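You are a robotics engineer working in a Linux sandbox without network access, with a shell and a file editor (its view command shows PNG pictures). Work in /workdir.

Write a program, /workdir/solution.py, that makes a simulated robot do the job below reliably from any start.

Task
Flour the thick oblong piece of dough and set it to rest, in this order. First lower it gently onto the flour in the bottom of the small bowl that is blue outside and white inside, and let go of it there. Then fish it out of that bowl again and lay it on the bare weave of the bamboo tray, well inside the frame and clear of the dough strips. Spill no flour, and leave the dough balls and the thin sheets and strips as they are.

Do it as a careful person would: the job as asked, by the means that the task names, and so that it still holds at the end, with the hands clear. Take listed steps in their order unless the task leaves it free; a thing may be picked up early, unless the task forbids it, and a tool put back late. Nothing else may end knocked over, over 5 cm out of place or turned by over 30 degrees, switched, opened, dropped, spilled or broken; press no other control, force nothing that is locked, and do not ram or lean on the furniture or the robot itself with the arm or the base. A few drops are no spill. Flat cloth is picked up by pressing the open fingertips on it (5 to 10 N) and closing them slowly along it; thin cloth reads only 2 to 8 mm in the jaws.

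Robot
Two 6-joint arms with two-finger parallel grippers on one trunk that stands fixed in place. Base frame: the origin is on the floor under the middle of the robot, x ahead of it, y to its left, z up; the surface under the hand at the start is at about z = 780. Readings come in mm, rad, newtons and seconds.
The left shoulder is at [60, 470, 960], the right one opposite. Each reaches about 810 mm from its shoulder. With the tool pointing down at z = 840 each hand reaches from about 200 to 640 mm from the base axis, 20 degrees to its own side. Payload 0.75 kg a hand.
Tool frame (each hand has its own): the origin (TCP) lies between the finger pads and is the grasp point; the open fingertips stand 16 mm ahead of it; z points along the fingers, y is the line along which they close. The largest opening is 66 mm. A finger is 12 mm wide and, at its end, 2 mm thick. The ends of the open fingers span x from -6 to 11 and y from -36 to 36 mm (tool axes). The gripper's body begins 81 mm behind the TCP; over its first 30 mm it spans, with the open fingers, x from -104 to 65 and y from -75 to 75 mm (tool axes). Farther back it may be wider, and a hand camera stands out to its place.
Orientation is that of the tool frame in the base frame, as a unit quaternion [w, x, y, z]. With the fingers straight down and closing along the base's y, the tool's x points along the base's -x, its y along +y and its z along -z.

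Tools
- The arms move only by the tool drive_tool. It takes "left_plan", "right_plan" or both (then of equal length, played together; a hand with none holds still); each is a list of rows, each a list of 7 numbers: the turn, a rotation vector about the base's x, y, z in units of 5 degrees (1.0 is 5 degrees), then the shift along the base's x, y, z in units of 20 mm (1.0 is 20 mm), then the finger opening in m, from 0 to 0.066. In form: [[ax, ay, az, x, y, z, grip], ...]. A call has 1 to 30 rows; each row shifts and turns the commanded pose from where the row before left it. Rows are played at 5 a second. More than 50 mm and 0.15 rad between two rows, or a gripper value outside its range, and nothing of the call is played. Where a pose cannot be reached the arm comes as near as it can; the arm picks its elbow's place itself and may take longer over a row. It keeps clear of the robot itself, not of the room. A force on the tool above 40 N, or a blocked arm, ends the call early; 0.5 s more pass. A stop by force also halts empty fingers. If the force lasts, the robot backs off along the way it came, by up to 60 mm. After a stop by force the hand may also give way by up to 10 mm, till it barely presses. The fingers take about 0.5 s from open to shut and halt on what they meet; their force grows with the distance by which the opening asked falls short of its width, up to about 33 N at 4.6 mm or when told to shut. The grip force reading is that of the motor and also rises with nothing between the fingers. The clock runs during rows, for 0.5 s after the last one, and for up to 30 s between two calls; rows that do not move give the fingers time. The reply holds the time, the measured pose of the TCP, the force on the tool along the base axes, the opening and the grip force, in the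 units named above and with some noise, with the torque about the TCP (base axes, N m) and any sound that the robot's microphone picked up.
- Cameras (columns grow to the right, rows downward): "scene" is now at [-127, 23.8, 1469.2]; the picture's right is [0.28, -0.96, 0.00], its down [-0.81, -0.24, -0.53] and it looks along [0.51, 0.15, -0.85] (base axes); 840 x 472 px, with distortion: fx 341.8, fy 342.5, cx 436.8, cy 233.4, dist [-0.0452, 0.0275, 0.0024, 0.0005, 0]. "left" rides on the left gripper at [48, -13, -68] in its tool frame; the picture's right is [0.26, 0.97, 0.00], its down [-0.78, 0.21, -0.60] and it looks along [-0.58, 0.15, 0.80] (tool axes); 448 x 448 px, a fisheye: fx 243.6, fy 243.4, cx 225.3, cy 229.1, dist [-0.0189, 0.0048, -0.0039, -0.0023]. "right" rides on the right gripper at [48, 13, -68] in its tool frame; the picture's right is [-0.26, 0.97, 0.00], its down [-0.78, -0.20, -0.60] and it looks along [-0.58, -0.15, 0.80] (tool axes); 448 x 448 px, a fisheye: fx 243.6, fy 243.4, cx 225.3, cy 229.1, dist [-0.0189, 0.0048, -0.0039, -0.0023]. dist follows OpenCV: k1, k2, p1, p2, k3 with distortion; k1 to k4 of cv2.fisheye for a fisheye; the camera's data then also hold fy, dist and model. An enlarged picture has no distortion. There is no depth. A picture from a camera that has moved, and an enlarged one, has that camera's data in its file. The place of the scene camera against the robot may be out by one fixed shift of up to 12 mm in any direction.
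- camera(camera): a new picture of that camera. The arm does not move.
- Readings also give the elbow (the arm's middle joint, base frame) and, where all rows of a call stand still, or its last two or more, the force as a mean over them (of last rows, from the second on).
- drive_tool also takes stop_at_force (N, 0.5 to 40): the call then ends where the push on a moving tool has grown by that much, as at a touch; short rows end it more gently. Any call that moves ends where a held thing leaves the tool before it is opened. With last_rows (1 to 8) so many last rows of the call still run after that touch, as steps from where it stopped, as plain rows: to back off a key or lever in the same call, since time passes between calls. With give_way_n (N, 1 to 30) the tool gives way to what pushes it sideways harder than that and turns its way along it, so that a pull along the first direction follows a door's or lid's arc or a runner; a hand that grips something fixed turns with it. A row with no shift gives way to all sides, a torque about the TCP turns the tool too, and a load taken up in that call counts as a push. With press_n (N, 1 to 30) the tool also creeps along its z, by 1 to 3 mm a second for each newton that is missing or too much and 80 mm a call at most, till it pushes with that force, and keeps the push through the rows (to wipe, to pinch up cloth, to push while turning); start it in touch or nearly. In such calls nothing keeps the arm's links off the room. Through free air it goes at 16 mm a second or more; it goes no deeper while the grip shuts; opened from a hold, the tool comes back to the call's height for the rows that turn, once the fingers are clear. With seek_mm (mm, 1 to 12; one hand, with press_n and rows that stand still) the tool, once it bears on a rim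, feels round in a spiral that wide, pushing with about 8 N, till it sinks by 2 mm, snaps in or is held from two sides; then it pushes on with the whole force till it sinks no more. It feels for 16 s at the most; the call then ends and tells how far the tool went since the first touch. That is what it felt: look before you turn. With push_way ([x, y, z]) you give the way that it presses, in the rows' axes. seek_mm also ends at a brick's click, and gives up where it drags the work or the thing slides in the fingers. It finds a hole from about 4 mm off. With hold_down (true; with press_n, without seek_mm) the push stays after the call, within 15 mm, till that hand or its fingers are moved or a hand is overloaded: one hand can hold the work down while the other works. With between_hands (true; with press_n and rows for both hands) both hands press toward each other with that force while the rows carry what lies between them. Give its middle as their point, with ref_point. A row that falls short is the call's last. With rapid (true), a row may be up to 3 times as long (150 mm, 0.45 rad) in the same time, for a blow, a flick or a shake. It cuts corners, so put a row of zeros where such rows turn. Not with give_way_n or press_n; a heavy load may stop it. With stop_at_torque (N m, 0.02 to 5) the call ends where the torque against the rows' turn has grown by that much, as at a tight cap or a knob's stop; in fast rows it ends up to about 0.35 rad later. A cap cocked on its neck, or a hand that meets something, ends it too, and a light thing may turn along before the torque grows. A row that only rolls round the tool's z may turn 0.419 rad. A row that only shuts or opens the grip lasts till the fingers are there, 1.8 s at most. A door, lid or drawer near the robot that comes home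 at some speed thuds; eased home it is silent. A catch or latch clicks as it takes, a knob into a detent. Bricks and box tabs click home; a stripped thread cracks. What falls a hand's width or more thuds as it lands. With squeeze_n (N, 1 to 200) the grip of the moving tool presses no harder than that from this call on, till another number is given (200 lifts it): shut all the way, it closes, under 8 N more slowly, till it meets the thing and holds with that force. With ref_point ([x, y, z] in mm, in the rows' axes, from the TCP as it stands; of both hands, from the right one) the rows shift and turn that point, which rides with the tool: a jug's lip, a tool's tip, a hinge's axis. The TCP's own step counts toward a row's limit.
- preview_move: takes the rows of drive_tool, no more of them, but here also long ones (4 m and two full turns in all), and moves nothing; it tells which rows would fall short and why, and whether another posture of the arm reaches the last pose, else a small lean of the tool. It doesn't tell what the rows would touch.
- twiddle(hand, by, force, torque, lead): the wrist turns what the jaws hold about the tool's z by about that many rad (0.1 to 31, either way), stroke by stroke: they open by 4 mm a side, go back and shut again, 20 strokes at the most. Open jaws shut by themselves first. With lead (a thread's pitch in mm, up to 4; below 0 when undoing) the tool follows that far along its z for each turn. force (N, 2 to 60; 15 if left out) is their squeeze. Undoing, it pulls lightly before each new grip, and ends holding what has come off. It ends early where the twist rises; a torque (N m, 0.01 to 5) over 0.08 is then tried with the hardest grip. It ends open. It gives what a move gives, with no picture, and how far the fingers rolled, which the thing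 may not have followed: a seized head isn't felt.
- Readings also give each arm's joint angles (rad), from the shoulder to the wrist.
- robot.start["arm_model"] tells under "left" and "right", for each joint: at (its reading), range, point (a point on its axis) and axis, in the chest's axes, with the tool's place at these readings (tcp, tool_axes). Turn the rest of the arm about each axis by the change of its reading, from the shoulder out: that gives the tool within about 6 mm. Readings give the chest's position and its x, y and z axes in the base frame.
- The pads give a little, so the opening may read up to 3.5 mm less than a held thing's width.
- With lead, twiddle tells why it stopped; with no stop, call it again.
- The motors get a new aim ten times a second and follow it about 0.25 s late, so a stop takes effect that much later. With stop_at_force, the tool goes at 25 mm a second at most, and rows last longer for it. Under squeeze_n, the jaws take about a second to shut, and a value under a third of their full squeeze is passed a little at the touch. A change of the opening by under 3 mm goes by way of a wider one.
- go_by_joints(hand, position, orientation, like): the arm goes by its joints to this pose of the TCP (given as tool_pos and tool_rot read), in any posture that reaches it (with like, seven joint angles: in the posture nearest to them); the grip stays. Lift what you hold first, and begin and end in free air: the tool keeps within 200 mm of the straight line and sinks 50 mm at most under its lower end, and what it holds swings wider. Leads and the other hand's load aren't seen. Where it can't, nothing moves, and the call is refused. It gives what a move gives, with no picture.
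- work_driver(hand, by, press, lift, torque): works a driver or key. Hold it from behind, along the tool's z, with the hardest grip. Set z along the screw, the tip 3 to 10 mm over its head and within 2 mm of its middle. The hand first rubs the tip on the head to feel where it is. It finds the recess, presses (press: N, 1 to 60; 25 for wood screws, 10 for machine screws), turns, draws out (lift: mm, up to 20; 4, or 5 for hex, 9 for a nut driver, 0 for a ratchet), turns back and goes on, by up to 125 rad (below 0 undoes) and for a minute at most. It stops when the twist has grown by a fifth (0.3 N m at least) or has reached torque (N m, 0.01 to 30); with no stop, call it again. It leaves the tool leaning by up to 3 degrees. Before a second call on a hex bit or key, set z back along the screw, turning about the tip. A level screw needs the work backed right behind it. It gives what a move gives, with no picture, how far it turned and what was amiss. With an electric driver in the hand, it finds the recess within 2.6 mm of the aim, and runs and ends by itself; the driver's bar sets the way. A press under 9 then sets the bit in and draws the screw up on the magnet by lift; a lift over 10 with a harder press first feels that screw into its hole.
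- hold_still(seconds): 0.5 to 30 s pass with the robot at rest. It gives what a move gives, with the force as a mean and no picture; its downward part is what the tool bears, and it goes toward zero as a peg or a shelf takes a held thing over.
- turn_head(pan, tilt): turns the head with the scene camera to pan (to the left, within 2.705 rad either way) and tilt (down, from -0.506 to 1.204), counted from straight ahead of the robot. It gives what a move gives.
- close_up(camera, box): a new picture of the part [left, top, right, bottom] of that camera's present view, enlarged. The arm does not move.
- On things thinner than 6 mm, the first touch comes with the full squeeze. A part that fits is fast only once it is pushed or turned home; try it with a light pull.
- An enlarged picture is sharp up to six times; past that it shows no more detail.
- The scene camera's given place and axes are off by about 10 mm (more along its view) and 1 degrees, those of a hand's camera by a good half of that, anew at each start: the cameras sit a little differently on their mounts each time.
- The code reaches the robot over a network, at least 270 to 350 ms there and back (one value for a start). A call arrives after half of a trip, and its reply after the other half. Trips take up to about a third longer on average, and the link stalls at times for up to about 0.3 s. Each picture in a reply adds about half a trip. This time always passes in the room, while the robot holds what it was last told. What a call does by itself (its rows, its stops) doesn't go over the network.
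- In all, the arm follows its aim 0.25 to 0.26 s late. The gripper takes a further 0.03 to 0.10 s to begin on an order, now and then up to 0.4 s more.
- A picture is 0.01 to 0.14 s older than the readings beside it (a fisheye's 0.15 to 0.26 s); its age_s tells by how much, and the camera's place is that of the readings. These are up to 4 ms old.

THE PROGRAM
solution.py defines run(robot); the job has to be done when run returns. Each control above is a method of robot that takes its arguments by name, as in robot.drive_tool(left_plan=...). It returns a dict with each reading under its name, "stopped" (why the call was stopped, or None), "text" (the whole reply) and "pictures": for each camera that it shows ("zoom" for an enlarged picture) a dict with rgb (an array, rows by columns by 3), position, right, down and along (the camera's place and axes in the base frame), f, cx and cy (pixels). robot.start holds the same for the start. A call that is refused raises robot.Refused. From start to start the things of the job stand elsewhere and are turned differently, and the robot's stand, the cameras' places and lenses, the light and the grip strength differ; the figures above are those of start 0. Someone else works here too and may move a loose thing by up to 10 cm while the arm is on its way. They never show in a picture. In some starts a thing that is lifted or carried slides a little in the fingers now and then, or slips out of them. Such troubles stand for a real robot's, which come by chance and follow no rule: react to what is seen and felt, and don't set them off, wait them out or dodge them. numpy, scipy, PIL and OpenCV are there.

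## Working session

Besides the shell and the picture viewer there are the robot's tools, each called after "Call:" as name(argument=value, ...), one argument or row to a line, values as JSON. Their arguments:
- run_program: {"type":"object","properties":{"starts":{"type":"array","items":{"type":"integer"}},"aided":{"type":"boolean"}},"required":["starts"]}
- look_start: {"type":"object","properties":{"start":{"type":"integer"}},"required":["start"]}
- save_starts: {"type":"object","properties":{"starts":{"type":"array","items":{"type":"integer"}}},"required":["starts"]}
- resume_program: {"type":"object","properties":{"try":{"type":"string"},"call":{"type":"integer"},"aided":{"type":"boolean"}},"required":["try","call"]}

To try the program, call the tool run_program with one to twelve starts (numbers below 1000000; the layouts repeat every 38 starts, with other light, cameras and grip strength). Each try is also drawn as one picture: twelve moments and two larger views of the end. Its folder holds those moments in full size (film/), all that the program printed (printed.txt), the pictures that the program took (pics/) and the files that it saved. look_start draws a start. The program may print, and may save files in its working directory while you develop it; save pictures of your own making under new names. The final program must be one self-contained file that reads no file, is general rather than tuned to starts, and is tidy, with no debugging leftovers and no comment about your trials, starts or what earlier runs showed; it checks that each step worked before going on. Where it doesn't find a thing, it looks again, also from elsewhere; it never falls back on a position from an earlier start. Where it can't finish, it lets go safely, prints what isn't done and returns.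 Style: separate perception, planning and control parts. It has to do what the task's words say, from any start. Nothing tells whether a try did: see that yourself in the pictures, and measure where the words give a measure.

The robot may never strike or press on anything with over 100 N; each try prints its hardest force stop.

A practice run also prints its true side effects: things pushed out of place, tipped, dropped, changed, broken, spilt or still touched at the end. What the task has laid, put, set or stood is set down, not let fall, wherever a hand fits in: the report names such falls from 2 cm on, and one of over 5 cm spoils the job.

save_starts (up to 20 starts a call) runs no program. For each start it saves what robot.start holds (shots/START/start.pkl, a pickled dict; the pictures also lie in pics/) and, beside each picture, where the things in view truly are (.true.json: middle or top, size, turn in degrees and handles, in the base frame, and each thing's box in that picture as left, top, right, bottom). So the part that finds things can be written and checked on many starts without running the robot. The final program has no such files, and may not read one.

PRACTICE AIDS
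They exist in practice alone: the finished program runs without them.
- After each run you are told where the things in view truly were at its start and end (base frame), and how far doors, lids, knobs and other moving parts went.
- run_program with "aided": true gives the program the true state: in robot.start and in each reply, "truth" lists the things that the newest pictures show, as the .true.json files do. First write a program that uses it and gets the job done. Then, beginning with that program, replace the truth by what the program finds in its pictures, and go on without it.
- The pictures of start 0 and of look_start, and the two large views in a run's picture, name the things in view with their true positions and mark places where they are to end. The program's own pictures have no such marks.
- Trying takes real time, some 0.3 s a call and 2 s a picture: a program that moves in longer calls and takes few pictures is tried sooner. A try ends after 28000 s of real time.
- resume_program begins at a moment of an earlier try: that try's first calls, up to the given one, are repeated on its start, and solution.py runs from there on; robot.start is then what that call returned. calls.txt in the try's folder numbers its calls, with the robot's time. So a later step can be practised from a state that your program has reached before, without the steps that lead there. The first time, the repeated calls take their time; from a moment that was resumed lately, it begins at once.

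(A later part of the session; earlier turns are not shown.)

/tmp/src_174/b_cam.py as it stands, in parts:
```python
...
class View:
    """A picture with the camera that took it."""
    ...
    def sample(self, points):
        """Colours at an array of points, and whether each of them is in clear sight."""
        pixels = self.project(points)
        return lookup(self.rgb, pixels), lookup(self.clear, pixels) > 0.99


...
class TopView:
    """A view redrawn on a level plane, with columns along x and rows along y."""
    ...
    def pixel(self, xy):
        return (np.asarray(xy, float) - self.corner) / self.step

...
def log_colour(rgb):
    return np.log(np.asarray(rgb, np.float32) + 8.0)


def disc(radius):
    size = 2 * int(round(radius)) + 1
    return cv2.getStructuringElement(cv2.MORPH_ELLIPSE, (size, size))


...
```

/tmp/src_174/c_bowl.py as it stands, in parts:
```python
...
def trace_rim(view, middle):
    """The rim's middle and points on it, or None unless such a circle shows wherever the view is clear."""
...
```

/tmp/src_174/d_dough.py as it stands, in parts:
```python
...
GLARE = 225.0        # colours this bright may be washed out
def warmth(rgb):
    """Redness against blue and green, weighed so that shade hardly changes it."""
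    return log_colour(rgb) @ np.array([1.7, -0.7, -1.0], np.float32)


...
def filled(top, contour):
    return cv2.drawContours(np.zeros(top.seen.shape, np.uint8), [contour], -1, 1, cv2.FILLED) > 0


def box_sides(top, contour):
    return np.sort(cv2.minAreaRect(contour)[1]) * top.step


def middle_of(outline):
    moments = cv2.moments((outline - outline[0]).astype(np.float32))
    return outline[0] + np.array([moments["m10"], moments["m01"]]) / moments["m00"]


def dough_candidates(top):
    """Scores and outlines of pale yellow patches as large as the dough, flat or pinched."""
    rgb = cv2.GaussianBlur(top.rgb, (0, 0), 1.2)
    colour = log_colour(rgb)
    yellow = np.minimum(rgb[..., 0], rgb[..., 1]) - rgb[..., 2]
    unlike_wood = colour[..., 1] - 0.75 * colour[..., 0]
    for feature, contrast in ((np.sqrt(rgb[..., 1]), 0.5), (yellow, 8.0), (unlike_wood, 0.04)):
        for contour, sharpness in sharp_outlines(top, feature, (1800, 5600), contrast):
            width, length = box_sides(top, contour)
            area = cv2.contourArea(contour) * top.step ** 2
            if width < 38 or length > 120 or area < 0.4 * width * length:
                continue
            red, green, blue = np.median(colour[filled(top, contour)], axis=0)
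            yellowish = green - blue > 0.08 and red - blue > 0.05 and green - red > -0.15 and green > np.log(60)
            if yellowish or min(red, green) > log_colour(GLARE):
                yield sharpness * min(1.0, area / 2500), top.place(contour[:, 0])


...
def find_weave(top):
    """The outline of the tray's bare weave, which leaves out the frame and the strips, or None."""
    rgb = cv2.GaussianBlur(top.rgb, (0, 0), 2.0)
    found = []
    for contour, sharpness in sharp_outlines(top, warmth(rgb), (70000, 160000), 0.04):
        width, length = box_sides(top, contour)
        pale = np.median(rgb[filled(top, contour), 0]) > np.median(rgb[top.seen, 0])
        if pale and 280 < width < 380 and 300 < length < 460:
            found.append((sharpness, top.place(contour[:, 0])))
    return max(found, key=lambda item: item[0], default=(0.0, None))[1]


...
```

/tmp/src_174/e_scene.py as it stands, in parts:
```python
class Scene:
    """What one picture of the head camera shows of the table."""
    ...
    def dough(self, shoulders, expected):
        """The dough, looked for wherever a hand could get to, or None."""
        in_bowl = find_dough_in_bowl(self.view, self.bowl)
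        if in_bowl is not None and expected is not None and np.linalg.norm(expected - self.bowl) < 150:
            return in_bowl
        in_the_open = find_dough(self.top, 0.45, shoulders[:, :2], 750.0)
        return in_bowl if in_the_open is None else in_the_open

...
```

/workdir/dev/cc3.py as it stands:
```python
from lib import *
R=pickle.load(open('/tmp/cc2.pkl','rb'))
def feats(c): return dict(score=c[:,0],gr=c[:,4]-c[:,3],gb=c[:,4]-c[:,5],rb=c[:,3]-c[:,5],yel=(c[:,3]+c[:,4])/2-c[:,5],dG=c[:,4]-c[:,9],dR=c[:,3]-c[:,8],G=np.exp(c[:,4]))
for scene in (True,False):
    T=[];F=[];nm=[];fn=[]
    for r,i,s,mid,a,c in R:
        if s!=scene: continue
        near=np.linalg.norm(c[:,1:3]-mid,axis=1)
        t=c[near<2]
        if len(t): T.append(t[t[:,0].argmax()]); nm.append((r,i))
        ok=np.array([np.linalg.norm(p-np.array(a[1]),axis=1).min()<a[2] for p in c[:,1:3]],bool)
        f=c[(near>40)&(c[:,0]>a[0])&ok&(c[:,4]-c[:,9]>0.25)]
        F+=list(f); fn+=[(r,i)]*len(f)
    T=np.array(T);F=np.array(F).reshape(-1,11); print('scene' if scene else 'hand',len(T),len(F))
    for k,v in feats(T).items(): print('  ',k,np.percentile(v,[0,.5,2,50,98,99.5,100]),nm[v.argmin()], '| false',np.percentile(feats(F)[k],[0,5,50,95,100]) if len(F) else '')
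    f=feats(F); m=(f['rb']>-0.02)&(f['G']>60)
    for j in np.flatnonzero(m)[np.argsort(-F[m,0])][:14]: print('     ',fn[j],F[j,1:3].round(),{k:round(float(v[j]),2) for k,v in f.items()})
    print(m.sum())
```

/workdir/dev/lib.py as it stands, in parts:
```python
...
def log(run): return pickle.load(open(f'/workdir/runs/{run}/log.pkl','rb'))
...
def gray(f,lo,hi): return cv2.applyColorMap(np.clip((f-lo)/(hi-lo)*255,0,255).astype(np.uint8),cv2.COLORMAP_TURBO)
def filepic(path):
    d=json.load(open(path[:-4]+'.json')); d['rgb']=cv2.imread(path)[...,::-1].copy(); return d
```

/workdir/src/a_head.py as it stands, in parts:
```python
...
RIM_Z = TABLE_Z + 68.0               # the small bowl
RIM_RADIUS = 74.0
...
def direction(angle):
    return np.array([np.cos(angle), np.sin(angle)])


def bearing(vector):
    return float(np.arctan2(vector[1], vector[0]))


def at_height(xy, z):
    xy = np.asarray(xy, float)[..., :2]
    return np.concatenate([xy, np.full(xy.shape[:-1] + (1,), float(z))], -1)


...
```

```bash
cd /workdir; cat src/h_skills.py src/i_job.py
```

```text
# ======================================================================
# Control: what a hand does
# ======================================================================

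CARRY_Z = RIM_Z + 26.0
BOWL_GAP = 38.0          # jaws opened this far stay clear of the bowl's wall
FOLD_GAP = 14.0          # jaws closed this far have raised a fold, whose sides are about to meet
HOLDING_GAP = 8.2        # a fold that is squeezed much thinner than this stirs up the flour
FOLD_WIDTH = 38.0        # a dough that looks narrower than this stands in a fold


def look_for(arm, name, find):
    """What `find` makes out in the hand's view; at need the hand rises and looks again."""
    for z in (0.0, CARRY_Z + 30, CARRY_Z + 100):
        arm.rise(z)
        found = find(arm.view(arm.shoot()))
        if found is not None:
            return found
    raise Trouble(f"the {arm.side} hand does not see the {name}")


def see_bowl(arm, near):
    return look_for(arm, "bowl", lambda view: find_rim(view, near)).middle


def sight_rim(arm, shot, near, errors):
    """The rim in a shot, under that error of the hand which shows it best, or None."""
    found = [(find_rim(view, near), view) for view in (arm.view(shot, error) for error in errors)]
    rim, view = max(found, key=lambda item: len(item[0].points) if item[0] else 0)
    return rim and Sighting(shot.picture, (rim.points - view.position) @ view.axes, rim.middle)


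def fit_hand(arm, shots, bowl, errors):
    """The hand's error and the bowl's middle that suit the shots."""
    arm.camera.calibrate(shots)
    for least in (2, 3, 3):
        sightings = list(filter(None, (sight_rim(arm, shot, bowl, errors) for shot in shots)))
        if len(sightings) < least:
            raise Trouble(f"the {arm.side} hand does not see the bowl's rim well enough")
        error, bowl, misfit = fit_hand_error(arm.camera, arm.shoulder, sightings, bowl)
        errors = [error]
    if misfit > 1.8:
        raise Trouble("the bowl's rim does not show alike from all sides")
    return error, bowl


def calibrate(arm, bowl, z):
    """Finds the true mount of the camera and the true tilt and height of the hand. Returns the bowl's place.

    The hand looks at the bowl's rim from four places above z, and follows a bowl that is found elsewhere.
    """
    guesses = [HandError(arm.shoulder, (roll, pitch, 0.0, 0.0)) for roll in (0, -4, 4) for pitch in (0, -4, 4, -8, 8)]
    shots = []
    for back, side, height, gap in ((50, 30, 85, 44), (40, -25, 45, 22), (45, 0, 28, 66), (15, 0, 24, 36)):
        arm.asked_gap = gap
        for _ in range(2):
            aimed_at, yaw = bowl, outward_yaw(arm, bowl)
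            place = bowl - back * direction(yaw) + side * direction(yaw + np.pi / 2)
            arm.move(at_height(place, z + height), tool_axes(yaw + np.pi))
            shot = arm.shoot()
            sighting = sight_rim(arm, shot, bowl, guesses)
            bowl = sighting.middle if sighting else bowl
            if np.linalg.norm(bowl - aimed_at) < 50:
                break
        shots.append(shot)
    arm.error, bowl = fit_hand(arm, shots, bowl, guesses)
    arm.calibrated = True
    arm.rise(CARRY_Z + 20)
    return bowl


def sight_weave(arm, scene, site):
    """A site on the tray as the empty hand's camera finds it, or else as the head's less exact one did."""
    arm.asked_gap = FULL_GAP
    arm.move(at_height(site.place, CARRY_Z + 50), posture(arm, site, outward_yaw(arm, site.place))[0])
    with suppress(Trouble):
        return site._replace(place=look_for(arm, "weave", lambda view: find_spot(view, scene.view, site.place)))
    return site


def see_dough(arm, site, radius):
    """The dough near a site, by the hand's camera."""
    def on_open_ground(view):
        top = TopView(view, site.place, radius + 50, site.z + 5, (view.position[2] - site.z) / 220)
        return find_dough(top, 0.33, [site.place], radius)

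    def in_bowl(view):
        """An enlarged picture is exposed for the white bowl, which glares in a plain one."""
        rim = find_rim(view, site.place)
        if rim is None:
            return None
        bottom = at_height(rim.middle + 58.0 * direction(np.arange(12) * np.pi / 6).T, BOWL_Z)
        close = arm.view(arm.shoot(view.box_around(bottom)))
        return find_dough_in_bowl(close, rim.middle) or find_dough_in_bowl(view, rim.middle)

    return look_for(arm, "dough", in_bowl if site.in_bowl else on_open_ground)


def hover(arm, site, yaw):
    """Takes the open hand high over a site and returns the dough that it sees there."""
    arm.asked_gap = BOWL_GAP if site.in_bowl else FULL_GAP
    arm.move(at_height(site.place, CARRY_Z + 30), posture(arm, site, yaw)[0])
    return see_dough(arm, site, 150.0)


def approach_dough(arm, site, yaw):
    """Comes down over the dough by stages, looking anew at each."""
    grasp = plan_grasp(hover(arm, site, yaw), site.crease)
    for z in (CARRY_Z,) if site.in_bowl else (CARRY_Z, site.z + 50, site.z + 30):
        site = site._replace(place=grasp.place)
        arm.move(at_height(site.place, z), posture(arm, site, grasp.yaw)[0], 10.0)
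        grasp = plan_grasp(see_dough(arm, site, 50.0), site.crease)
        if np.linalg.norm(grasp.place - site.place) > 20:
            raise Trouble("the dough is no longer where it was")
    return grasp, posture(arm, site._replace(place=grasp.place), grasp.yaw)[0]


def come_down(arm, place, z, axes, anew):
    """The joints' play leaves the hand a little off its place; coming down anew mends that."""
    if anew:
        arm.move(at_height(place, z + 15), axes, 5.0)
    arm.move(at_height(place, z), axes, 5.0)


def straddle(arm, site, grasp, axes):
    """Centres the open jaws just above the dough."""
    spare = (arm.asked_gap - grasp.width) / 2
    leeway = 1.3 if site.in_bowl else np.clip(0.6 * spare, 1.6, 3.0)
    for anew in (False, True, True, True):
        come_down(arm, grasp.place, site.z + 15, axes, anew)
        if spare < 4 and not site.in_bowl:
            outline = see_dough(arm, site._replace(place=grasp.place), 25.0).outline
            grasp = centred_grasp(outline, grasp.place, grasp.yaw, 14.0)
        if abs((arm.tips[:2] - grasp.place) @ direction(grasp.yaw + np.pi / 2)) < leeway:
            break


def touch_down(arm, z):
    if not arm.ease_down(z, z - 20):
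        raise Trouble("the fingertips did not meet the surface")


def pick(arm, site, yaw, misses, floured):
    """Takes the dough across its middle and lifts it.

    A flat dough is pushed together into a fold; a fold that already stands is only squeezed, and more
    closely once it has been in the bowl, since each hold leaves it thinner. In the bowl the fingers stay
    above the flour and close slowly right on the fold, since a dough that is dragged through the flour
    flicks it out. Each miss lets them go deeper.
    """
    grasp, axes = approach_dough(arm, site, yaw)
    arm.asked_gap = float(np.clip(grasp.width + 14, BOWL_GAP, FULL_GAP))
    if site.in_bowl:
        arm.move(at_height(grasp.place, RIM_Z - 8), axes, 8.0)
    straddle(arm, site, grasp, axes)
    standing = grasp.width < FOLD_WIDTH
    if site.in_bowl:
        arm.sink_to(site.z - 3 * (1 + min(misses, 2)))
    elif standing and not misses:
        arm.sink_to(site.z + 2)
    else:
        touch_down(arm, site.z)
    if site.in_bowl or (standing and floured):
        arm.pinch()
    elif standing:
        arm.grip(FOLD_GAP - 3, HOLDING_GAP - 1.2)
    else:
        arm.grip(FOLD_GAP, HOLDING_GAP)
    arm.move(at_height(arm.tips, site.z + 42), axes, 7.0)
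    arm.rise(CARRY_Z, 12.0)


def carry(arm, via, site, yaw):
    arm.move(at_height(via, CARRY_Z), tool_axes(outward_yaw(arm, via) + np.pi), 25.0)
    arm.move(at_height(site.place, CARRY_Z), posture(arm, site, yaw)[0], 25.0)


def lower_into_bowl(arm, site, yaw):
    """Lowers the held dough onto the flour and lets go. Returns the site as the hand found it."""
    for z in (CARRY_Z - 4, RIM_Z + 10, RIM_Z - 15):
        for _ in range(4):
            site = site._replace(place=see_bowl(arm, site.place))
            axes, lean = posture(arm, site, yaw)
            if lean > BOWL_LEAN + LEAN_SLACK:
                raise Trouble(f"the bowl is too far for the {arm.side} hand")
            if np.linalg.norm(arm.tips[:2] - site.place) < 12:
                break
            arm.rise(CARRY_Z)
            arm.move(at_height(site.place, CARRY_Z), axes, 15.0)
        else:
            raise Trouble("the hand did not get over the middle of the bowl")
        arm.move(at_height(site.place, z), axes, 8.0)
    for anew in (False, True, True):
        come_down(arm, site.place, site.z + 13, axes, anew)
        if np.linalg.norm(arm.tips[:2] - site.place) < 3.5:
            break
    arm.sink_to(site.z)
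    tips, axes = arm.pose
    arm.let_go(BOWL_GAP)
    return site._replace(crease=Crease(tips[:2] - site.place, split_axes(axes)[0]))


def set_down(arm, site, yaw):
    """Leaves the held dough at the site under the hand. Returns where that was."""
    if site.in_bowl:
        return lower_into_bowl(arm, site, yaw)
    arm.move(at_height(site.place, site.z + 24), posture(arm, site, yaw)[0], 10.0)
    arm.sink_to(site.z + (8 if site.z == WEAVE_Z else 4))
    arm.let_go(FULL_GAP)
    return site


# ======================================================================
# The job
# ======================================================================

class Job:
    """Works in rounds: each clears the view, looks at the table and takes the job one stage on."""

    ROUNDS = 16

    def __init__(self, robot):
        link = Link(robot)
        self.arms = [Arm(link, side) for side in ("left", "right")]
        self.head = Head(link)
        self.floured = False
        self.troubles = 0            # rounds that ended in trouble
        self.misses = 0              # grips in a row that came up empty
        self.taken_from = None       # the site and the yaw of the newest pick
        self.left_at = None          # where the dough was set down, unless it has been lifted since
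        self.last_place = None       # where a hand last had it
        self.measured_bowl = None    # the bowl's place as a hand has just seen it

    def stand_back(self):
        """Puts a held dough back where it was taken and parks both arms."""
        for arm in self.arms:
            if arm.holding:
                site, yaw = self.taken_from
                arm.rise(CARRY_Z + 20)
                arm.move(at_height(site.place, CARRY_Z + 20), posture(arm, site, yaw)[0], 25.0)
                self.set_down(arm, site, yaw)
            elif min(arm.gap, arm.asked_gap) < 20:
                arm.let_go(max(arm.gap, BOWL_GAP))
            arm.park()

    def survey(self):
        picture = self.head.shoot()
        scene = Scene(self.head.view(picture))
        measured, self.measured_bowl = self.measured_bowl, None
        if scene.complete and measured is not None and np.linalg.norm(scene.bowl - measured) < 70:
            self.head.true_up(scene.view, at_height(scene.bowl, RIM_Z), at_height(measured, RIM_Z))
            scene = Scene(self.head.view(picture))
        if not scene.complete:
            self.head.look_elsewhere()
            raise Trouble("the bowl and the tray are not both in sight")
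        return scene

    def search_by_hand(self, scene):
        """The dough as a hand sees it, looking where the dough last was."""
        place, self.last_place = self.last_place, None
        if place is None:
            self.head.look_elsewhere()
            raise Trouble("the dough is not in sight")
        site = site_at(scene, place)
        arm = min(self.arms, key=lambda arm: (not arm.calibrated, lean_at(arm, site)))
        dough = hover(arm, site, outward_yaw(arm, site.place))
        arm.park()
        return dough

    def set_down(self, arm, site, yaw):
        self.left_at = set_down(arm, site, yaw)
        if site.in_bowl:
            self.measured_bowl = self.left_at.place
        arm.rise(CARRY_Z, 8.0)

    def pick(self, arm, site, yaw):
        self.taken_from = site, yaw
        try:
            pick(arm, site, yaw, self.misses, self.floured)
        except Lost:
            self.misses += 1
            raise
        self.misses, self.left_at = 0, None

    def transfer(self, arm, scene, source, yaw, goal):
        to_tray = goal.z == WEAVE_Z
        if to_tray:
            goal = sight_weave(arm, scene, goal)
        try:
            self.pick(arm, source, yaw)
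            yaw = yaw_for(sorted(self.arms, key=lambda other: other is not arm), goal)
            carry(arm, detour(scene, source.place, goal.place), goal, yaw)
            if to_tray and not lies_as_before(scene.view, self.head.view(self.head.shoot()), scene.weave):
                raise Trouble("the tray has been moved")
            self.set_down(arm, goal, yaw)
        finally:
            self.last_place = arm.tips[:2]

    def advance(self):
        """One round. True once the dough lies where it should."""
        self.stand_back()
        scene = self.survey()
        in_scene = scene.dough(np.array([arm.shoulder for arm in self.arms]), self.last_place)
        dough = in_scene or self.search_by_hand(scene)
        source, yaw = site_at(scene, middle_of(dough.outline)), plan_grasp(dough).yaw
        was_set_down = self.left_at is not None and self.left_at.z == source.z
        if was_set_down and source.in_bowl:
            self.floured, source = True, source._replace(crease=self.left_at.crease)
        if self.floured and was_set_down and in_scene and depth_inside(scene.weave, dough.outline).min() > 20:
            return True
        goal = tray_site(self.arms, scene.weave) if self.floured else site_at(scene, scene.bowl)
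        able = [arm for arm in self.arms if can_work_at(arm, source, yaw)]
        if not able:
            raise Trouble("the dough lies out of reach")
        arm = min(able, key=lambda arm: (not can_work_at(arm, goal), lean_at(arm, source, yaw)))
        if not arm.calibrated:
            self.measured_bowl = calibrate(arm, scene.bowl, RIM_Z + 10 * (self.troubles % 3))
        elif can_work_at(arm, goal):
            self.transfer(arm, scene, source, yaw, goal)
        else:
            self.transfer(arm, scene, source, yaw, relay_site(self.arms, scene, source.place))
        return False

    def give_up(self):
        for arm in self.arms:
            with suppress(Trouble):
                if arm.holding:
                    arm.ease_down(arm.tips[2] - 20, TABLE_Z)
                    arm.let_go(BOWL_GAP)
                arm.park()
        print("Not done: the dough is " + ("floured, but not" if self.floured else "neither floured nor")
              + " seen to rest well inside the tray.")

    def run(self):
        for _ in range(self.ROUNDS):
            try:
                if self.advance():
                    print("Done: the floured dough rests on the tray's bare weave.")
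                    return
            except Trouble as trouble:
                self.troubles += 1
                print(f"Looking again, since {trouble}.")
        self.give_up()


def run(robot):
    Job(robot).run()
```

```bash
cd /workdir/dev; python cc3.py
```

```text
scene 300 41
   score [0.53 0.59 0.64 0.81 0.83 0.83 0.84] ('062_start27', 117) | false [0.45 0.46 0.49 0.53 0.54]
   gr [-0.14 -0.13 -0.1  -0.03  0.03  0.05  0.06] ('062_start21', 130) | false [-0.02  0.13  0.21  0.7   0.8 ]
   gb [0.2  0.25 0.27 0.39 0.5  0.51 0.51] ('165_start1083', 17) | false [0.1  0.12 0.34 1.   1.05]
   rb [0.2  0.25 0.27 0.42 0.58 0.6  0.64] ('165_start1083', 17) | false [-0.1  -0.03  0.12  0.3   0.41]
   yel [0.2  0.25 0.28 0.41 0.54 0.55 0.57] ('165_start1083', 17) | false [0.   0.05 0.23 0.63 0.68]
   dG [0.32 0.43 0.47 1.29 1.52 1.53 1.53] ('062_start21', 130) | false [0.25 0.25 0.72 0.81 0.82]
   dR [0.14 0.23 0.25 1.07 1.32 1.34 1.34] ('062_start21', 130) | false [-0.64 -0.47  0.52  0.6   0.61]
   G [169.47 172.72 180.89 220.95 261.69 261.85 262.  ] ('062_start21', 95) | false [ 70.31  76.95 132.7  177.95 205.91]
      ('165_start1097', 147) [ 413. -396.] {'score': 0.54, 'gr': 0.74, 'gb': 1.05, 'rb': 0.31, 'yel': 0.68, 'dG': 0.25, 'dR': -0.47, 'G': 76.95}
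      ('062_start27', 48) [480. 128.] {'score': 0.53, 'gr': 0.12, 'gb': 0.12, 'rb': -0.01, 'yel': 0.05, 'dG': 0.31, 'dR': 0.33, 'G': 177.95}
      ('124_start348', 54) [ 396. -368.] {'score': 0.52, 'gr': 0.7, 'gb': 1.0, 'rb': 0.3, 'yel': 0.65, 'dG': 0.25, 'dR': -0.64, 'G': 72.06}
      ('134_start360', 106) [486. 160.] {'score': 0.52, 'gr': 0.17, 'gb': 0.16, 'rb': -0.01, 'yel': 0.08, 'dG': 0.26, 'dR': 0.28, 'G': 177.27}
      ('165_start1105', 51) [ 415. -377.] {'score': 0.51, 'gr': 0.8, 'gb': 1.03, 'rb': 0.23, 'yel': 0.63, 'dG': 0.25, 'dR': -0.56, 'G': 70.31}
      ('062_start27', 147) [473. 165.] {'score': 0.51, 'gr': 0.13, 'gb': 0.13, 'rb': -0.01, 'yel': 0.06, 'dG': 0.31, 'dR': 0.31, 'G': 177.56}
      ('062_start27', 117) [473. 165.] {'score': 0.51, 'gr': 0.14, 'gb': 0.12, 'rb': -0.01, 'yel': 0.06, 'dG': 0.3, 'dR': 0.3, 'G': 176.9}
      ('165_start1102', 146) [ 248. -359.] {'score': 0.49, 'gr': 0.21, 'gb': 0.34, 'rb': 0.13, 'yel': 0.24, 'dG': 0.77, 'dR': 0.58, 'G': 131.45}
      ('165_start1102', 58) [ 251. -348.] {'score': 0.49, 'gr': 0.21, 'gb': 0.34, 'rb': 0.13, 'yel': 0.24, 'dG': 0.75, 'dR': 0.55, 'G': 131.87}
      ('165_start1102', 17) [ 251. -348.] {'score': 0.49, 'gr': 0.21, 'gb': 0.34, 'rb': 0.13, 'yel': 0.24, 'dG': 0.74, 'dR': 0.56, 'G': 131.95}
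      ('165_start1102', 146) [ 248. -358.] {'score': 0.49, 'gr': 0.21, 'gb': 0.34, 'rb': 0.13, 'yel': 0.24, 'dG': 0.74, 'dR': 0.56, 'G': 132.1}
      ('108_start304', 50) [482. 207.] {'score': 0.49, 'gr': 0.13, 'gb': 0.2, 'rb': 0.07, 'yel': 0.13, 'dG': 0.26, 'dR': 0.25, 'G': 178.06}
      ('075_start228', 17) [ 243. -336.] {'score': 0.49, 'gr': 0.22, 'gb': 0.34, 'rb': 0.12, 'yel': 0.23, 'dG': 0.76, 'dR': 0.56, 'G': 123.32}
      ('165_start1102', 17) [ 251. -349.] {'score': 0.49, 'gr': 0.21, 'gb': 0.34, 'rb': 0.13, 'yel': 0.24, 'dG': 0.77, 'dR': 0.6, 'G': 131.29}
36
hand 973 8
   score [0.56 0.6  0.69 0.78 0.82 0.82 0.83] ('096_start280', 152) | false [0.35 0.36 0.4  0.43 0.43]
   gr [-0.12 -0.09 -0.06 -0.    0.11  0.13  0.16] ('157_start1057', 21) | false [-0.19 -0.1   0.08  0.15  0.19]
   gb [0.   0.   0.03 0.29 0.67 0.71 0.76] ('171_start1039', 19) | false [-0.02  0.05  0.17  0.25  0.29]
   rb [-0.    0.    0.03  0.29  0.6   0.66  0.68] ('116_start310', 21) | false [0.09 0.09 0.1  0.15 0.17]
   yel [0.   0.   0.03 0.29 0.63 0.68 0.71] ('171_start1039', 19) | false [0.08 0.1  0.13 0.17 0.19]
   dG [0.5  0.55 1.07 1.42 1.84 1.96 2.1 ] ('096_start294', 104) | false [0.54 0.56 1.26 1.27 1.27]
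   dR [0.26 0.34 0.75 1.19 1.75 1.88 2.09] ('096_start280', 152) | false [0.28 0.43 0.71 0.77 0.78]
   G [113.76 128.6  145.66 247.   262.7  262.72 262.73] ('165_start1105', 71) | false [ 79.63  94.64 125.3  138.05 143.96]
      ('171_start1139', 71) [ 228. -122.] {'score': 0.43, 'gr': 0.08, 'gb': 0.18, 'rb': 0.1, 'yel': 0.14, 'dG': 1.26, 'dR': 0.71, 'G': 124.4}
      ('171_start1139', 71) [ 228. -122.] {'score': 0.43, 'gr': 0.08, 'gb': 0.18, 'rb': 0.09, 'yel': 0.14, 'dG': 1.27, 'dR': 0.71, 'G': 124.98}
      ('061_start91', 88) [ 454. -383.] {'score': 0.42, 'gr': 0.19, 'gb': 0.29, 'rb': 0.1, 'yel': 0.19, 'dG': 0.58, 'dR': 0.28, 'G': 143.96}
      ('171_start1139', 71) [ 228. -122.] {'score': 0.41, 'gr': 0.08, 'gb': 0.17, 'rb': 0.09, 'yel': 0.13, 'dG': 1.27, 'dR': 0.7, 'G': 125.63}
      ('171_start1139', 71) [ 228. -122.] {'score': 0.39, 'gr': 0.08, 'gb': 0.17, 'rb': 0.1, 'yel': 0.13, 'dG': 1.27, 'dR': 0.71, 'G': 126.33}
      ('171_start1139', 71) [ 229. -122.] {'score': 0.39, 'gr': 0.08, 'gb': 0.18, 'rb': 0.1, 'yel': 0.14, 'dG': 1.26, 'dR': 0.76, 'G': 122.52}
      ('165_start1083', 112) [230. 104.] {'score': 0.37, 'gr': -0.19, 'gb': -0.02, 'rb': 0.17, 'yel': 0.08, 'dG': 0.54, 'dR': 0.78, 'G': 79.63}
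      ('171_start1139', 71) [ 229. -122.] {'score': 0.35, 'gr': 0.07, 'gb': 0.17, 'rb': 0.09, 'yel': 0.13, 'dG': 1.27, 'dR': 0.71, 'G': 127.09}
8
```

```bash
cd /workdir; python - <<'E'
p='src/d_dough.py'; s=open(p).read()
s=s.replace('''def dough_candidates(top):
''','''def has_dough_colour(top, colour, patch):
    """Whether a patch is pale yellow or washed out. In warm light it looks redder, but still paler than its ground."""
    red, green, blue = np.median(colour[patch], axis=0)
    ground = (cv2.dilate(patch.astype(np.uint8), disc(12 / top.step)) > 0) & ~patch & top.seen
    pale = green - red > -0.15 or (ground.any() and green - np.median(colour[ground, 1]) > 0.25)
    yellowish = green - blue > 0.08 and red - blue > 0.05 and green > np.log(60)
    return (pale and yellowish) or min(red, green) > log_colour(GLARE)


def dough_candidates(top):
''')
s=s.replace('''            if width < 38 or length > 120 or area < 0.4 * width * length:
                continue
            red, green, blue = np.median(colour[filled(top, contour)], axis=0)
            yellowish = green - blue > 0.08 and red - blue > 0.05 and green - red > -0.15 and green > np.log(60)
            if yellowish or min(red, green) > log_colour(GLARE):
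''','''            compact = width >= 38 and length <= 120 and area >= 0.4 * width * length
            if compact and has_dough_colour(top, colour, filled(top, contour)):
''')
open(p,'w').write(s)
E
cat > dev/cast.py <<'E'
from lib import *
from multiprocessing import Pool
import os,itertools
SH=np.array([[60,470,960],[60,-470,960.]])
CASTS=[(0,0,0)]+[(r,g,b) for r,g,b in [(.12,0,0),(-.12,0,0),(0,0,.12),(0,0,-.12),(.1,0,-.1),(-.1,0,.1),(.05,-.06,.05),(-.05,.06,-.05),(-.3,-.3,-.3),(.15,.15,.15)]]
def cast(p,c):
    q=dict(p); q['rgb']=np.clip(p['rgb']*np.exp(np.array(c)),0,255).astype(np.uint8); return q
def one(d):
    out=[]
    Z=[f for f in sorted(glob.glob(d+'/pics/*_zoom.png')) if json.load(open(f[:-4]+'.json'))['position'][2]>1300]
    sel=[Z[0],Z[-1]]+([Z[-3]] if len(Z)>3 else [])
    for f in sel:
        p=filepic(f); ref=None
        for c in CASTS:
            s=Scene(View(cast(p,c)))
            dg=s.dough(SH,s.bowl) if s.complete else None
            r=(s.bowl,None if s.weave is None else middle_of(s.weave),None if dg is None else middle_of(dg.outline))
            if ref is None:
                ref=r
                if any(x is None for x in r): out.append((f[14:],'REF',r)); break
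                continue
            for nm,a,b in zip(('bowl','weave','dough'),ref,r):
                if b is None or np.linalg.norm(a-b)>10: out.append((f[14:],c,nm,a.round(),None if b is None else b.round())); break
    return out
if __name__=='__main__':
    cv2.setNumThreads(1)
    D=sum((sorted(glob.glob(f'/workdir/runs/{n}_start*')) for n in sys.argv[1:]),[])
    for o in Pool().map(one,D):
        for x in o: print(x)
E
cd dev; nproc; time python cast.py 174 171
```

```text
2
('174_start1142/pics/006_zoom.png', (0, 0, 0.12), 'weave', array([755., 430.]), array([759., 443.]))
('174_start1142/pics/006_zoom.png', (-0.1, 0, 0.1), 'weave', array([755., 430.]), array([759., 443.]))
('174_start1142/pics/006_zoom.png', (0.15, 0.15, 0.15), 'weave', array([755., 430.]), array([758., 443.]))
('174_start1142/pics/143_zoom.png', (0, 0, 0.12), 'weave', array([753., 435.]), array([755., 416.]))
('174_start1142/pics/143_zoom.png', (-0.1, 0, 0.1), 'weave', array([753., 435.]), array([754., 416.]))
('174_start1142/pics/091_zoom.png', (0, 0, 0.12), 'weave', array([754., 434.]), array([759., 443.]))
('174_start1142/pics/091_zoom.png', (-0.1, 0, 0.1), 'weave', array([754., 434.]), array([759., 443.]))
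('174_start1142/pics/091_zoom.png', (0.15, 0.15, 0.15), 'weave', array([754., 434.]), array([758., 443.]))
('171_start1058/pics/091_zoom.png', (0.12, 0, 0), 'dough', array([286.,  91.]), array([278., 101.]))
('171_start1058/pics/091_zoom.png', (0.1, 0, -0.1), 'dough', array([286.,  91.]), array([281., 102.]))
('171_start1058/pics/091_zoom.png', (0.15, 0.15, 0.15), 'dough', array([286.,  91.]), array([278., 101.]))
real	2m6.454s
user	4m5.958s
sys	0m3.097s
```

```bash
cd /workdir/dev; cat > t22.py <<'E'
from cast import *
ims=[]
for f in ('174_start1142/pics/006_zoom.png','174_start1142/pics/143_zoom.png'):
    p=filepic('/workdir/runs/'+f)
    for c in ((0,0,0),(0,0,.12),(.15,.15,.15)):
        s=Scene(View(cast(p,c))); im=bgr(s.top.rgb)
        cv2.polylines(im,[s.top.pixel(s.weave).astype(np.int32)],True,(0,0,255),1)
        a=s.top.pixel([480,150]).astype(int); ims.append(cv2.resize(im[a[1]:a[1]+290,a[0]:a[0]+290],None,fx=1.5,fy=1.5))
cv2.imwrite('/tmp/m.png',np.vstack([np.hstack(ims[:3]),np.hstack(ims[3:])]))
E
python t22.py
```

```text
(no output)
```

View /tmp/m.png

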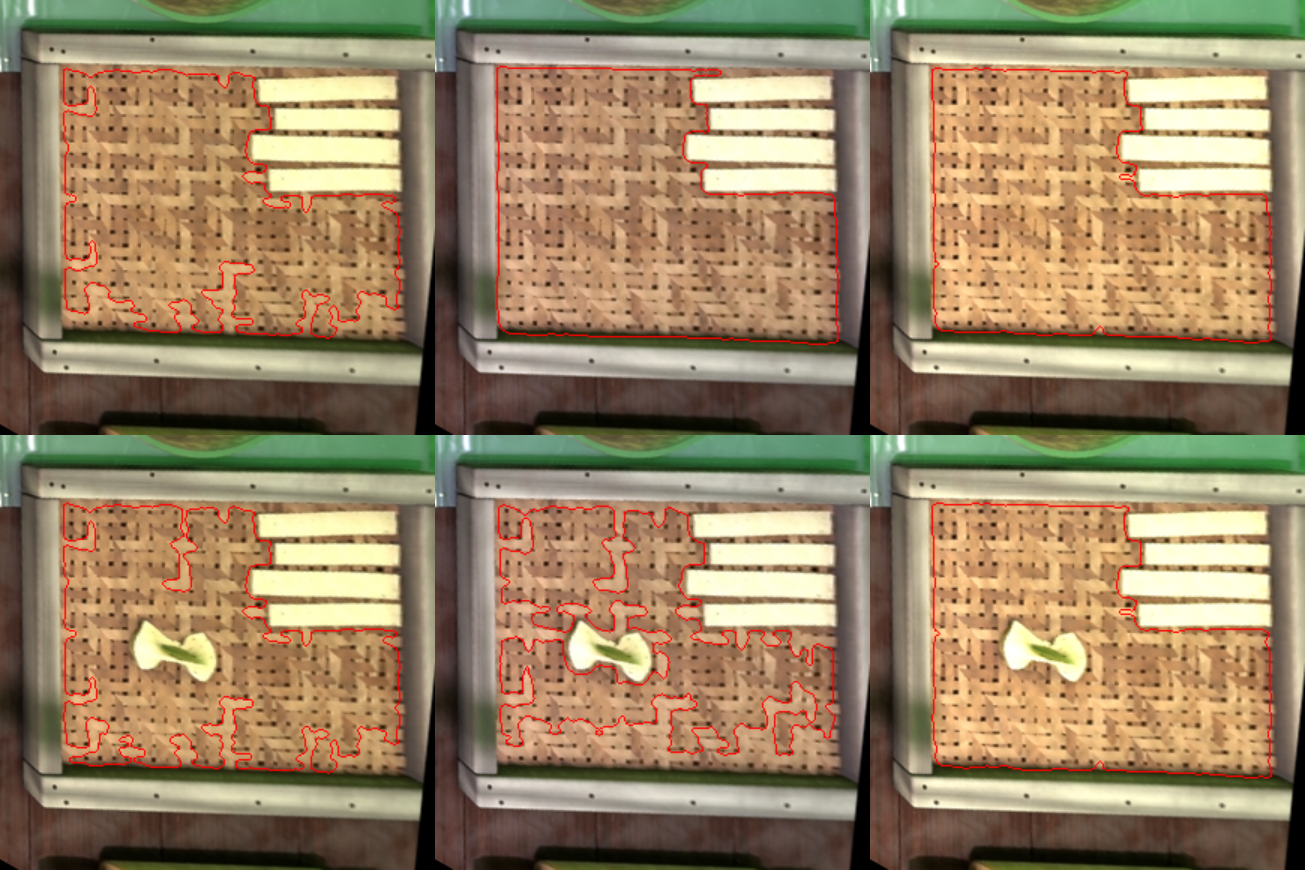

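```bash
cd /workdir/dev; cat > t23.py <<'E'
from cast import *
def fw(top,n):
    rgb = cv2.GaussianBlur(top.rgb, (0, 0), 2.0); feature=warmth(rgb)
    steepness = np.hypot(*np.gradient(feature)); steepness = steepness / (steepness + .04)
    in_sight = cv2.erode(top.seen.astype(np.uint8), disc(3), borderValue=0) > 0
    rng=np.percentile(feature[in_sight], [1, 99.9]); out=[]
    for level in np.linspace(*rng, n)[1:-1]:
        mask = cv2.morphologyEx(((feature > level) & top.seen).astype(np.uint8), cv2.MORPH_OPEN, disc(2))
        for contour in cv2.findContours(mask, cv2.RETR_LIST, cv2.CHAIN_APPROX_NONE)[0]:
            if 70000 < cv2.contourArea(contour) * 4 < 160000:
                columns, rows = contour[:, 0].T
                sh = np.where(in_sight[rows, columns], steepness[rows, columns], 0.3); sh=float(np.sort(sh)[:len(rows) * 2 // 3].mean())
                width, length = box_sides(top, contour)
                if np.median(rgb[filled(top, contour), 0]) > np.median(rgb[top.seen, 0]) and 280 < width < 380 and 300 < length < 460: out.append((level,sh,len(contour)*2))
    return rng,np.array(out).reshape(-1,3)
def two(d):
    Z=[f for f in sorted(glob.glob(d+'/pics/*_zoom.png')) if json.load(open(f[:-4]+'.json'))['position'][2]>1300]
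    if not Z: return
    p=filepic(Z[0]); top=TopView(View(p),Scene.CENTRE,Scene.HALF,789,2.)
    rng,o=fw(top,120)
    if not len(o): return d[14:],0,0,0,0
    good=o[o[:,2]<1.35*o[:,2].min()]
    return d[14:],round(np.ptp(good[:,0])/np.ptp(rng)*23,2),round(np.ptp(o[:,0])/np.ptp(rng)*23,2),rng.round(2),good[[0,-1],0].round(2)
if __name__=='__main__':
    cv2.setNumThreads(1)
    D=list({d.split('start')[-1]:d for d in sorted(glob.glob('/workdir/runs/*_start*')) if int(d[14:17])>=100}.values())
    R=[r for r in Pool().map(two,D) if r]; print(len(R))
    R.sort(key=lambda r:r[1])
    for r in R[:20]+R[len(R)//2:][:3]: print(r)
E
time python t23.py
```

```text
112
('174_start1142', np.float64(1.35), np.float64(2.13), array([-0.63,  0.94]), array([0.62, 0.71]))
('165_start1102', np.float64(2.51), np.float64(3.29), array([-0.85,  1.79]), array([0.44, 0.72]))
('171_start323', np.float64(2.71), np.float64(3.87), array([-0.51,  1.75]), array([0.5 , 0.76]))
('171_start1039', np.float64(3.09), np.float64(3.87), array([-0.4,  1.8]), array([0.49, 0.78]))
('142_start1038', np.float64(3.29), np.float64(4.64), array([-0.78,  1.56]), array([0.26, 0.6 ]))
('142_start1045', np.float64(3.29), np.float64(4.06), array([-0.59,  1.64]), array([0.37, 0.68]))
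('165_start1078', np.float64(3.29), np.float64(5.41), array([-0.69,  0.89]), array([0.44, 0.67]))
('174_start1145', np.float64(3.29), np.float64(4.64), array([-0.66,  1.67]), array([0.36, 0.69]))
('174_start1152', np.float64(3.29), np.float64(4.64), array([-0.68,  1.65]), array([0.34, 0.67]))
('116_start317', np.float64(3.48), np.float64(4.06), array([-0.58,  1.77]), array([0.39, 0.74]))
('124_start321', np.float64(3.48), np.float64(4.06), array([-0.44,  1.83]), array([0.48, 0.82]))
('124_start332', np.float64(3.48), np.float64(4.06), array([-0.87,  1.69]), array([0.29, 0.68]))
('124_start342', np.float64(3.48), np.float64(3.87), array([-0.74,  1.92]), array([0.35, 0.76]))
('135_start1029', np.float64(3.48), np.float64(5.41), array([-0.67,  0.91]), array([0.46, 0.7 ]))
('165_start1064', np.float64(3.48), np.float64(4.25), array([-0.67,  1.  ]), array([0.52, 0.77]))
('158_start1069', np.float64(3.48), np.float64(4.45), array([-0.61,  1.73]), array([0.4 , 0.75]))
('116_start314', np.float64(3.67), np.float64(5.8), array([-0.59,  0.96]), array([0.49, 0.74]))
('116_start316', np.float64(3.67), np.float64(4.64), array([-0.66,  1.67]), array([0.32, 0.69]))
('124_start347', np.float64(3.67), np.float64(4.64), array([-0.62,  1.7 ]), array([0.36, 0.73]))
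('142_start1041', np.float64(3.87), np.float64(4.25), array([-0.67,  1.66]), array([0.29, 0.68]))
('142_start1040', np.float64(5.8), np.float64(6.57), array([-0.74,  0.85]), array([0.22, 0.62]))
('158_start1062', np.float64(5.8), np.float64(6.38), array([-0.63,  0.98]), array([0.37, 0.78]))
('165_start1088', np.float64(5.8), np.float64(6.57), array([-0.67,  0.9 ]), array([0.28, 0.68]))
real	0m19.282s
user	0m34.879s
sys	0m0.617s
```

```bash
cd /workdir/dev; cat > t22.py <<'E'
from cast import *
p=filepic('/workdir/runs/174_start1142/pics/006_zoom.png')
s=Scene(View(p)); rgb=cv2.GaussianBlur(s.top.rgb,(0,0),2.)
cv2.imwrite('/tmp/m.png',np.hstack([bgr(s.top.rgb),gray(warmth(rgb),0,1),gray(warmth(rgb)>0.58,0,1)]))
E
python t22.py
```

```text
(no output)
```

View /tmp/m.png

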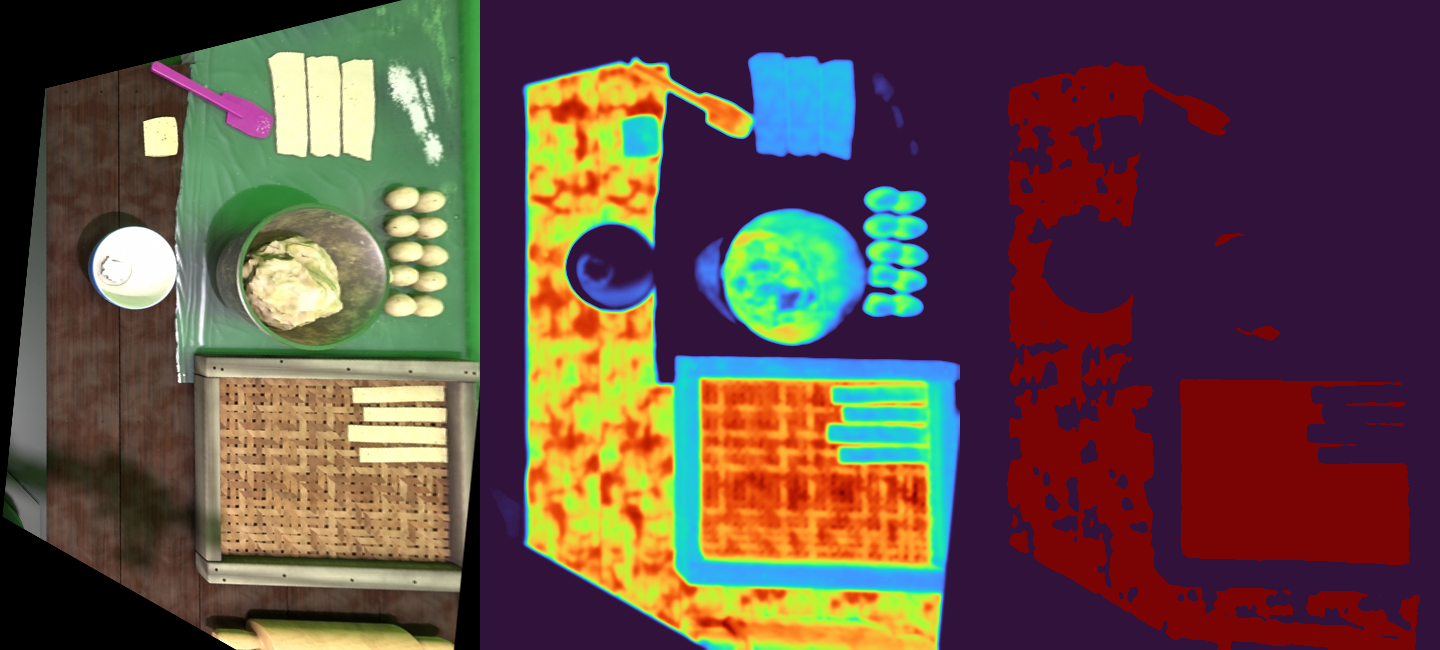

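```bash
cd /workdir; sed -i 's/(70000, 160000), 0.04/(70000, 200000), 0.04/; s/280 < width < 380 and 300 < length < 460/260 < width < 430 and 300 < length < 530/' src/d_dough.py; cd dev; cat > t23.py <<'E'
from cast import *
def two(d):
    Z=[f for f in sorted(glob.glob(d+'/pics/*_zoom.png')) if json.load(open(f[:-4]+'.json'))['position'][2]>1300]
    if not Z: return
    p=filepic(Z[0]); v=View(p); s=Scene(v)
    if not s.complete: print('incomplete',d); return
    w=np.float32(s.weave); rim=trace_rim(v,s.bowl); r=np.linalg.norm(rim.points[:,:2]-rim.middle,axis=1).mean()
    angles = bearing(v.position[:2] - s.bowl) + np.linspace(-0.7, 0.7, 20)
    spots = s.bowl + direction(angles).T[:, None] * (RIM_RADIUS + np.arange(0.0, 14.0))[:, None]
    colour = log_colour(v.sample(at_height(spots, RIM_Z))[0]); blue=np.median((colour[..., 2] - colour[..., 0]).max(1))
    dg=s.dough(SH,None); o=np.float32(dg.outline)
    s2=Scene(View(filepic(Z[-1]))); o2=np.float32(s2.dough(SH,None).outline); b2=np.sort(cv2.minAreaRect(o2)[1])
    return d[14:],[*np.sort(cv2.minAreaRect(w)[1]),cv2.contourArea(w),cv2.arcLength(w,True),r,len(rim.points),blue,*np.sort(cv2.minAreaRect(o)[1]),cv2.contourArea(o),*b2,cv2.contourArea(o2),cv2.contourArea(o2)/b2.prod(),np.linalg.norm(middle_of(o2)-SH[:,:2],axis=1).min()]
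if __name__=='__main__':
    cv2.setNumThreads(1)
    D=list({d.split('start')[-1]:d for d in sorted(glob.glob('/workdir/runs/*_start*')) if int(d[14:17])>=75 and len(glob.glob(d+'/pics/006_zoom.png'))}.values())
    R=[r for r in Pool().map(two,D) if r]; print(len(R))
    A=np.array([r[1] for r in R])
    for k,n in enumerate('w l area perim rimr rimn blue dw dl darea ew el earea efill edist'.split()): print(n,np.percentile(A[:,k],[0,2,16,50,84,98,100]),R[A[:,k].argmin()][0],R[A[:,k].argmax()][0])
E
time python t23.py
```

```text
143
w [260.06 260.55 266.66 338.55 352.   359.4  368.33] 116_start310 174_start1142
l [389.34 395.49 407.92 416.65 428.13 450.33 464.84] 135_start1034 174_start1142
area [ 72102.    73651.92  78018.8  113310.   122869.52 128584.96 135410.  ] 157_start1056 174_start1142
perim [1513.02 1566.55 1706.28 1860.69 2037.77 2138.04 2216.66] 157_start1050 108_start305
rimr [70.25 70.99 71.99 73.51 75.04 76.22 76.83] 135_start1034 165_start1078
rimn [108.   108.84 118.   120.   120.   120.   120.  ] 116_start308 075_start218
blue [0.45 0.56 0.72 0.87 0.99 1.08 1.26] 135_start1034 116_start318
dw [64.   64.   66.   68.   69.39 70.05 70.78] 108_start300 108_start306
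dl [75.35 76.   78.   79.91 80.34 82.03 84.  ] 075_start234 174_start1151
darea [4406.   4480.8  4705.44 4898.   5136.56 5287.6  5310.  ] 075_start234 096_start271
ew [58.   59.05 60.87 62.69 65.99 68.12 88.92] 124_start320 174_start1145
el [ 67.94  90.33  95.64 100.   104.74 111.03 118.15] 165_start1078 096_start280
earea [2686.   3518.48 3992.   4318.   4598.72 5010.32 5238.  ] 165_start1078 171_start1135
efill [0.56 0.6  0.66 0.68 0.7  0.73 0.93] 171_start1128 174_start1149
edist [414.14 544.42 579.02 608.01 637.16 659.14 672.53] 174_start1149 171_start1039
real	0m55.001s
user	1m46.905s
sys	0m1.174s
```

```bash
cd /workdir/dev; cat > t22.py <<'E'
from cast import *
ims=[]
for r in ('116_start310','157_start1056','135_start1034'):
    s=Scene(View(filepic(f'/workdir/runs/{r}/pics/006_zoom.png'))); im=bgr(s.top.rgb)
    cv2.polylines(im,[s.top.pixel(s.weave).astype(np.int32)],True,(0,0,255),1); ims.append(im)
cv2.imwrite('/tmp/m.png',np.hstack(ims))
E
python t22.py
```

```text
(no output)
```

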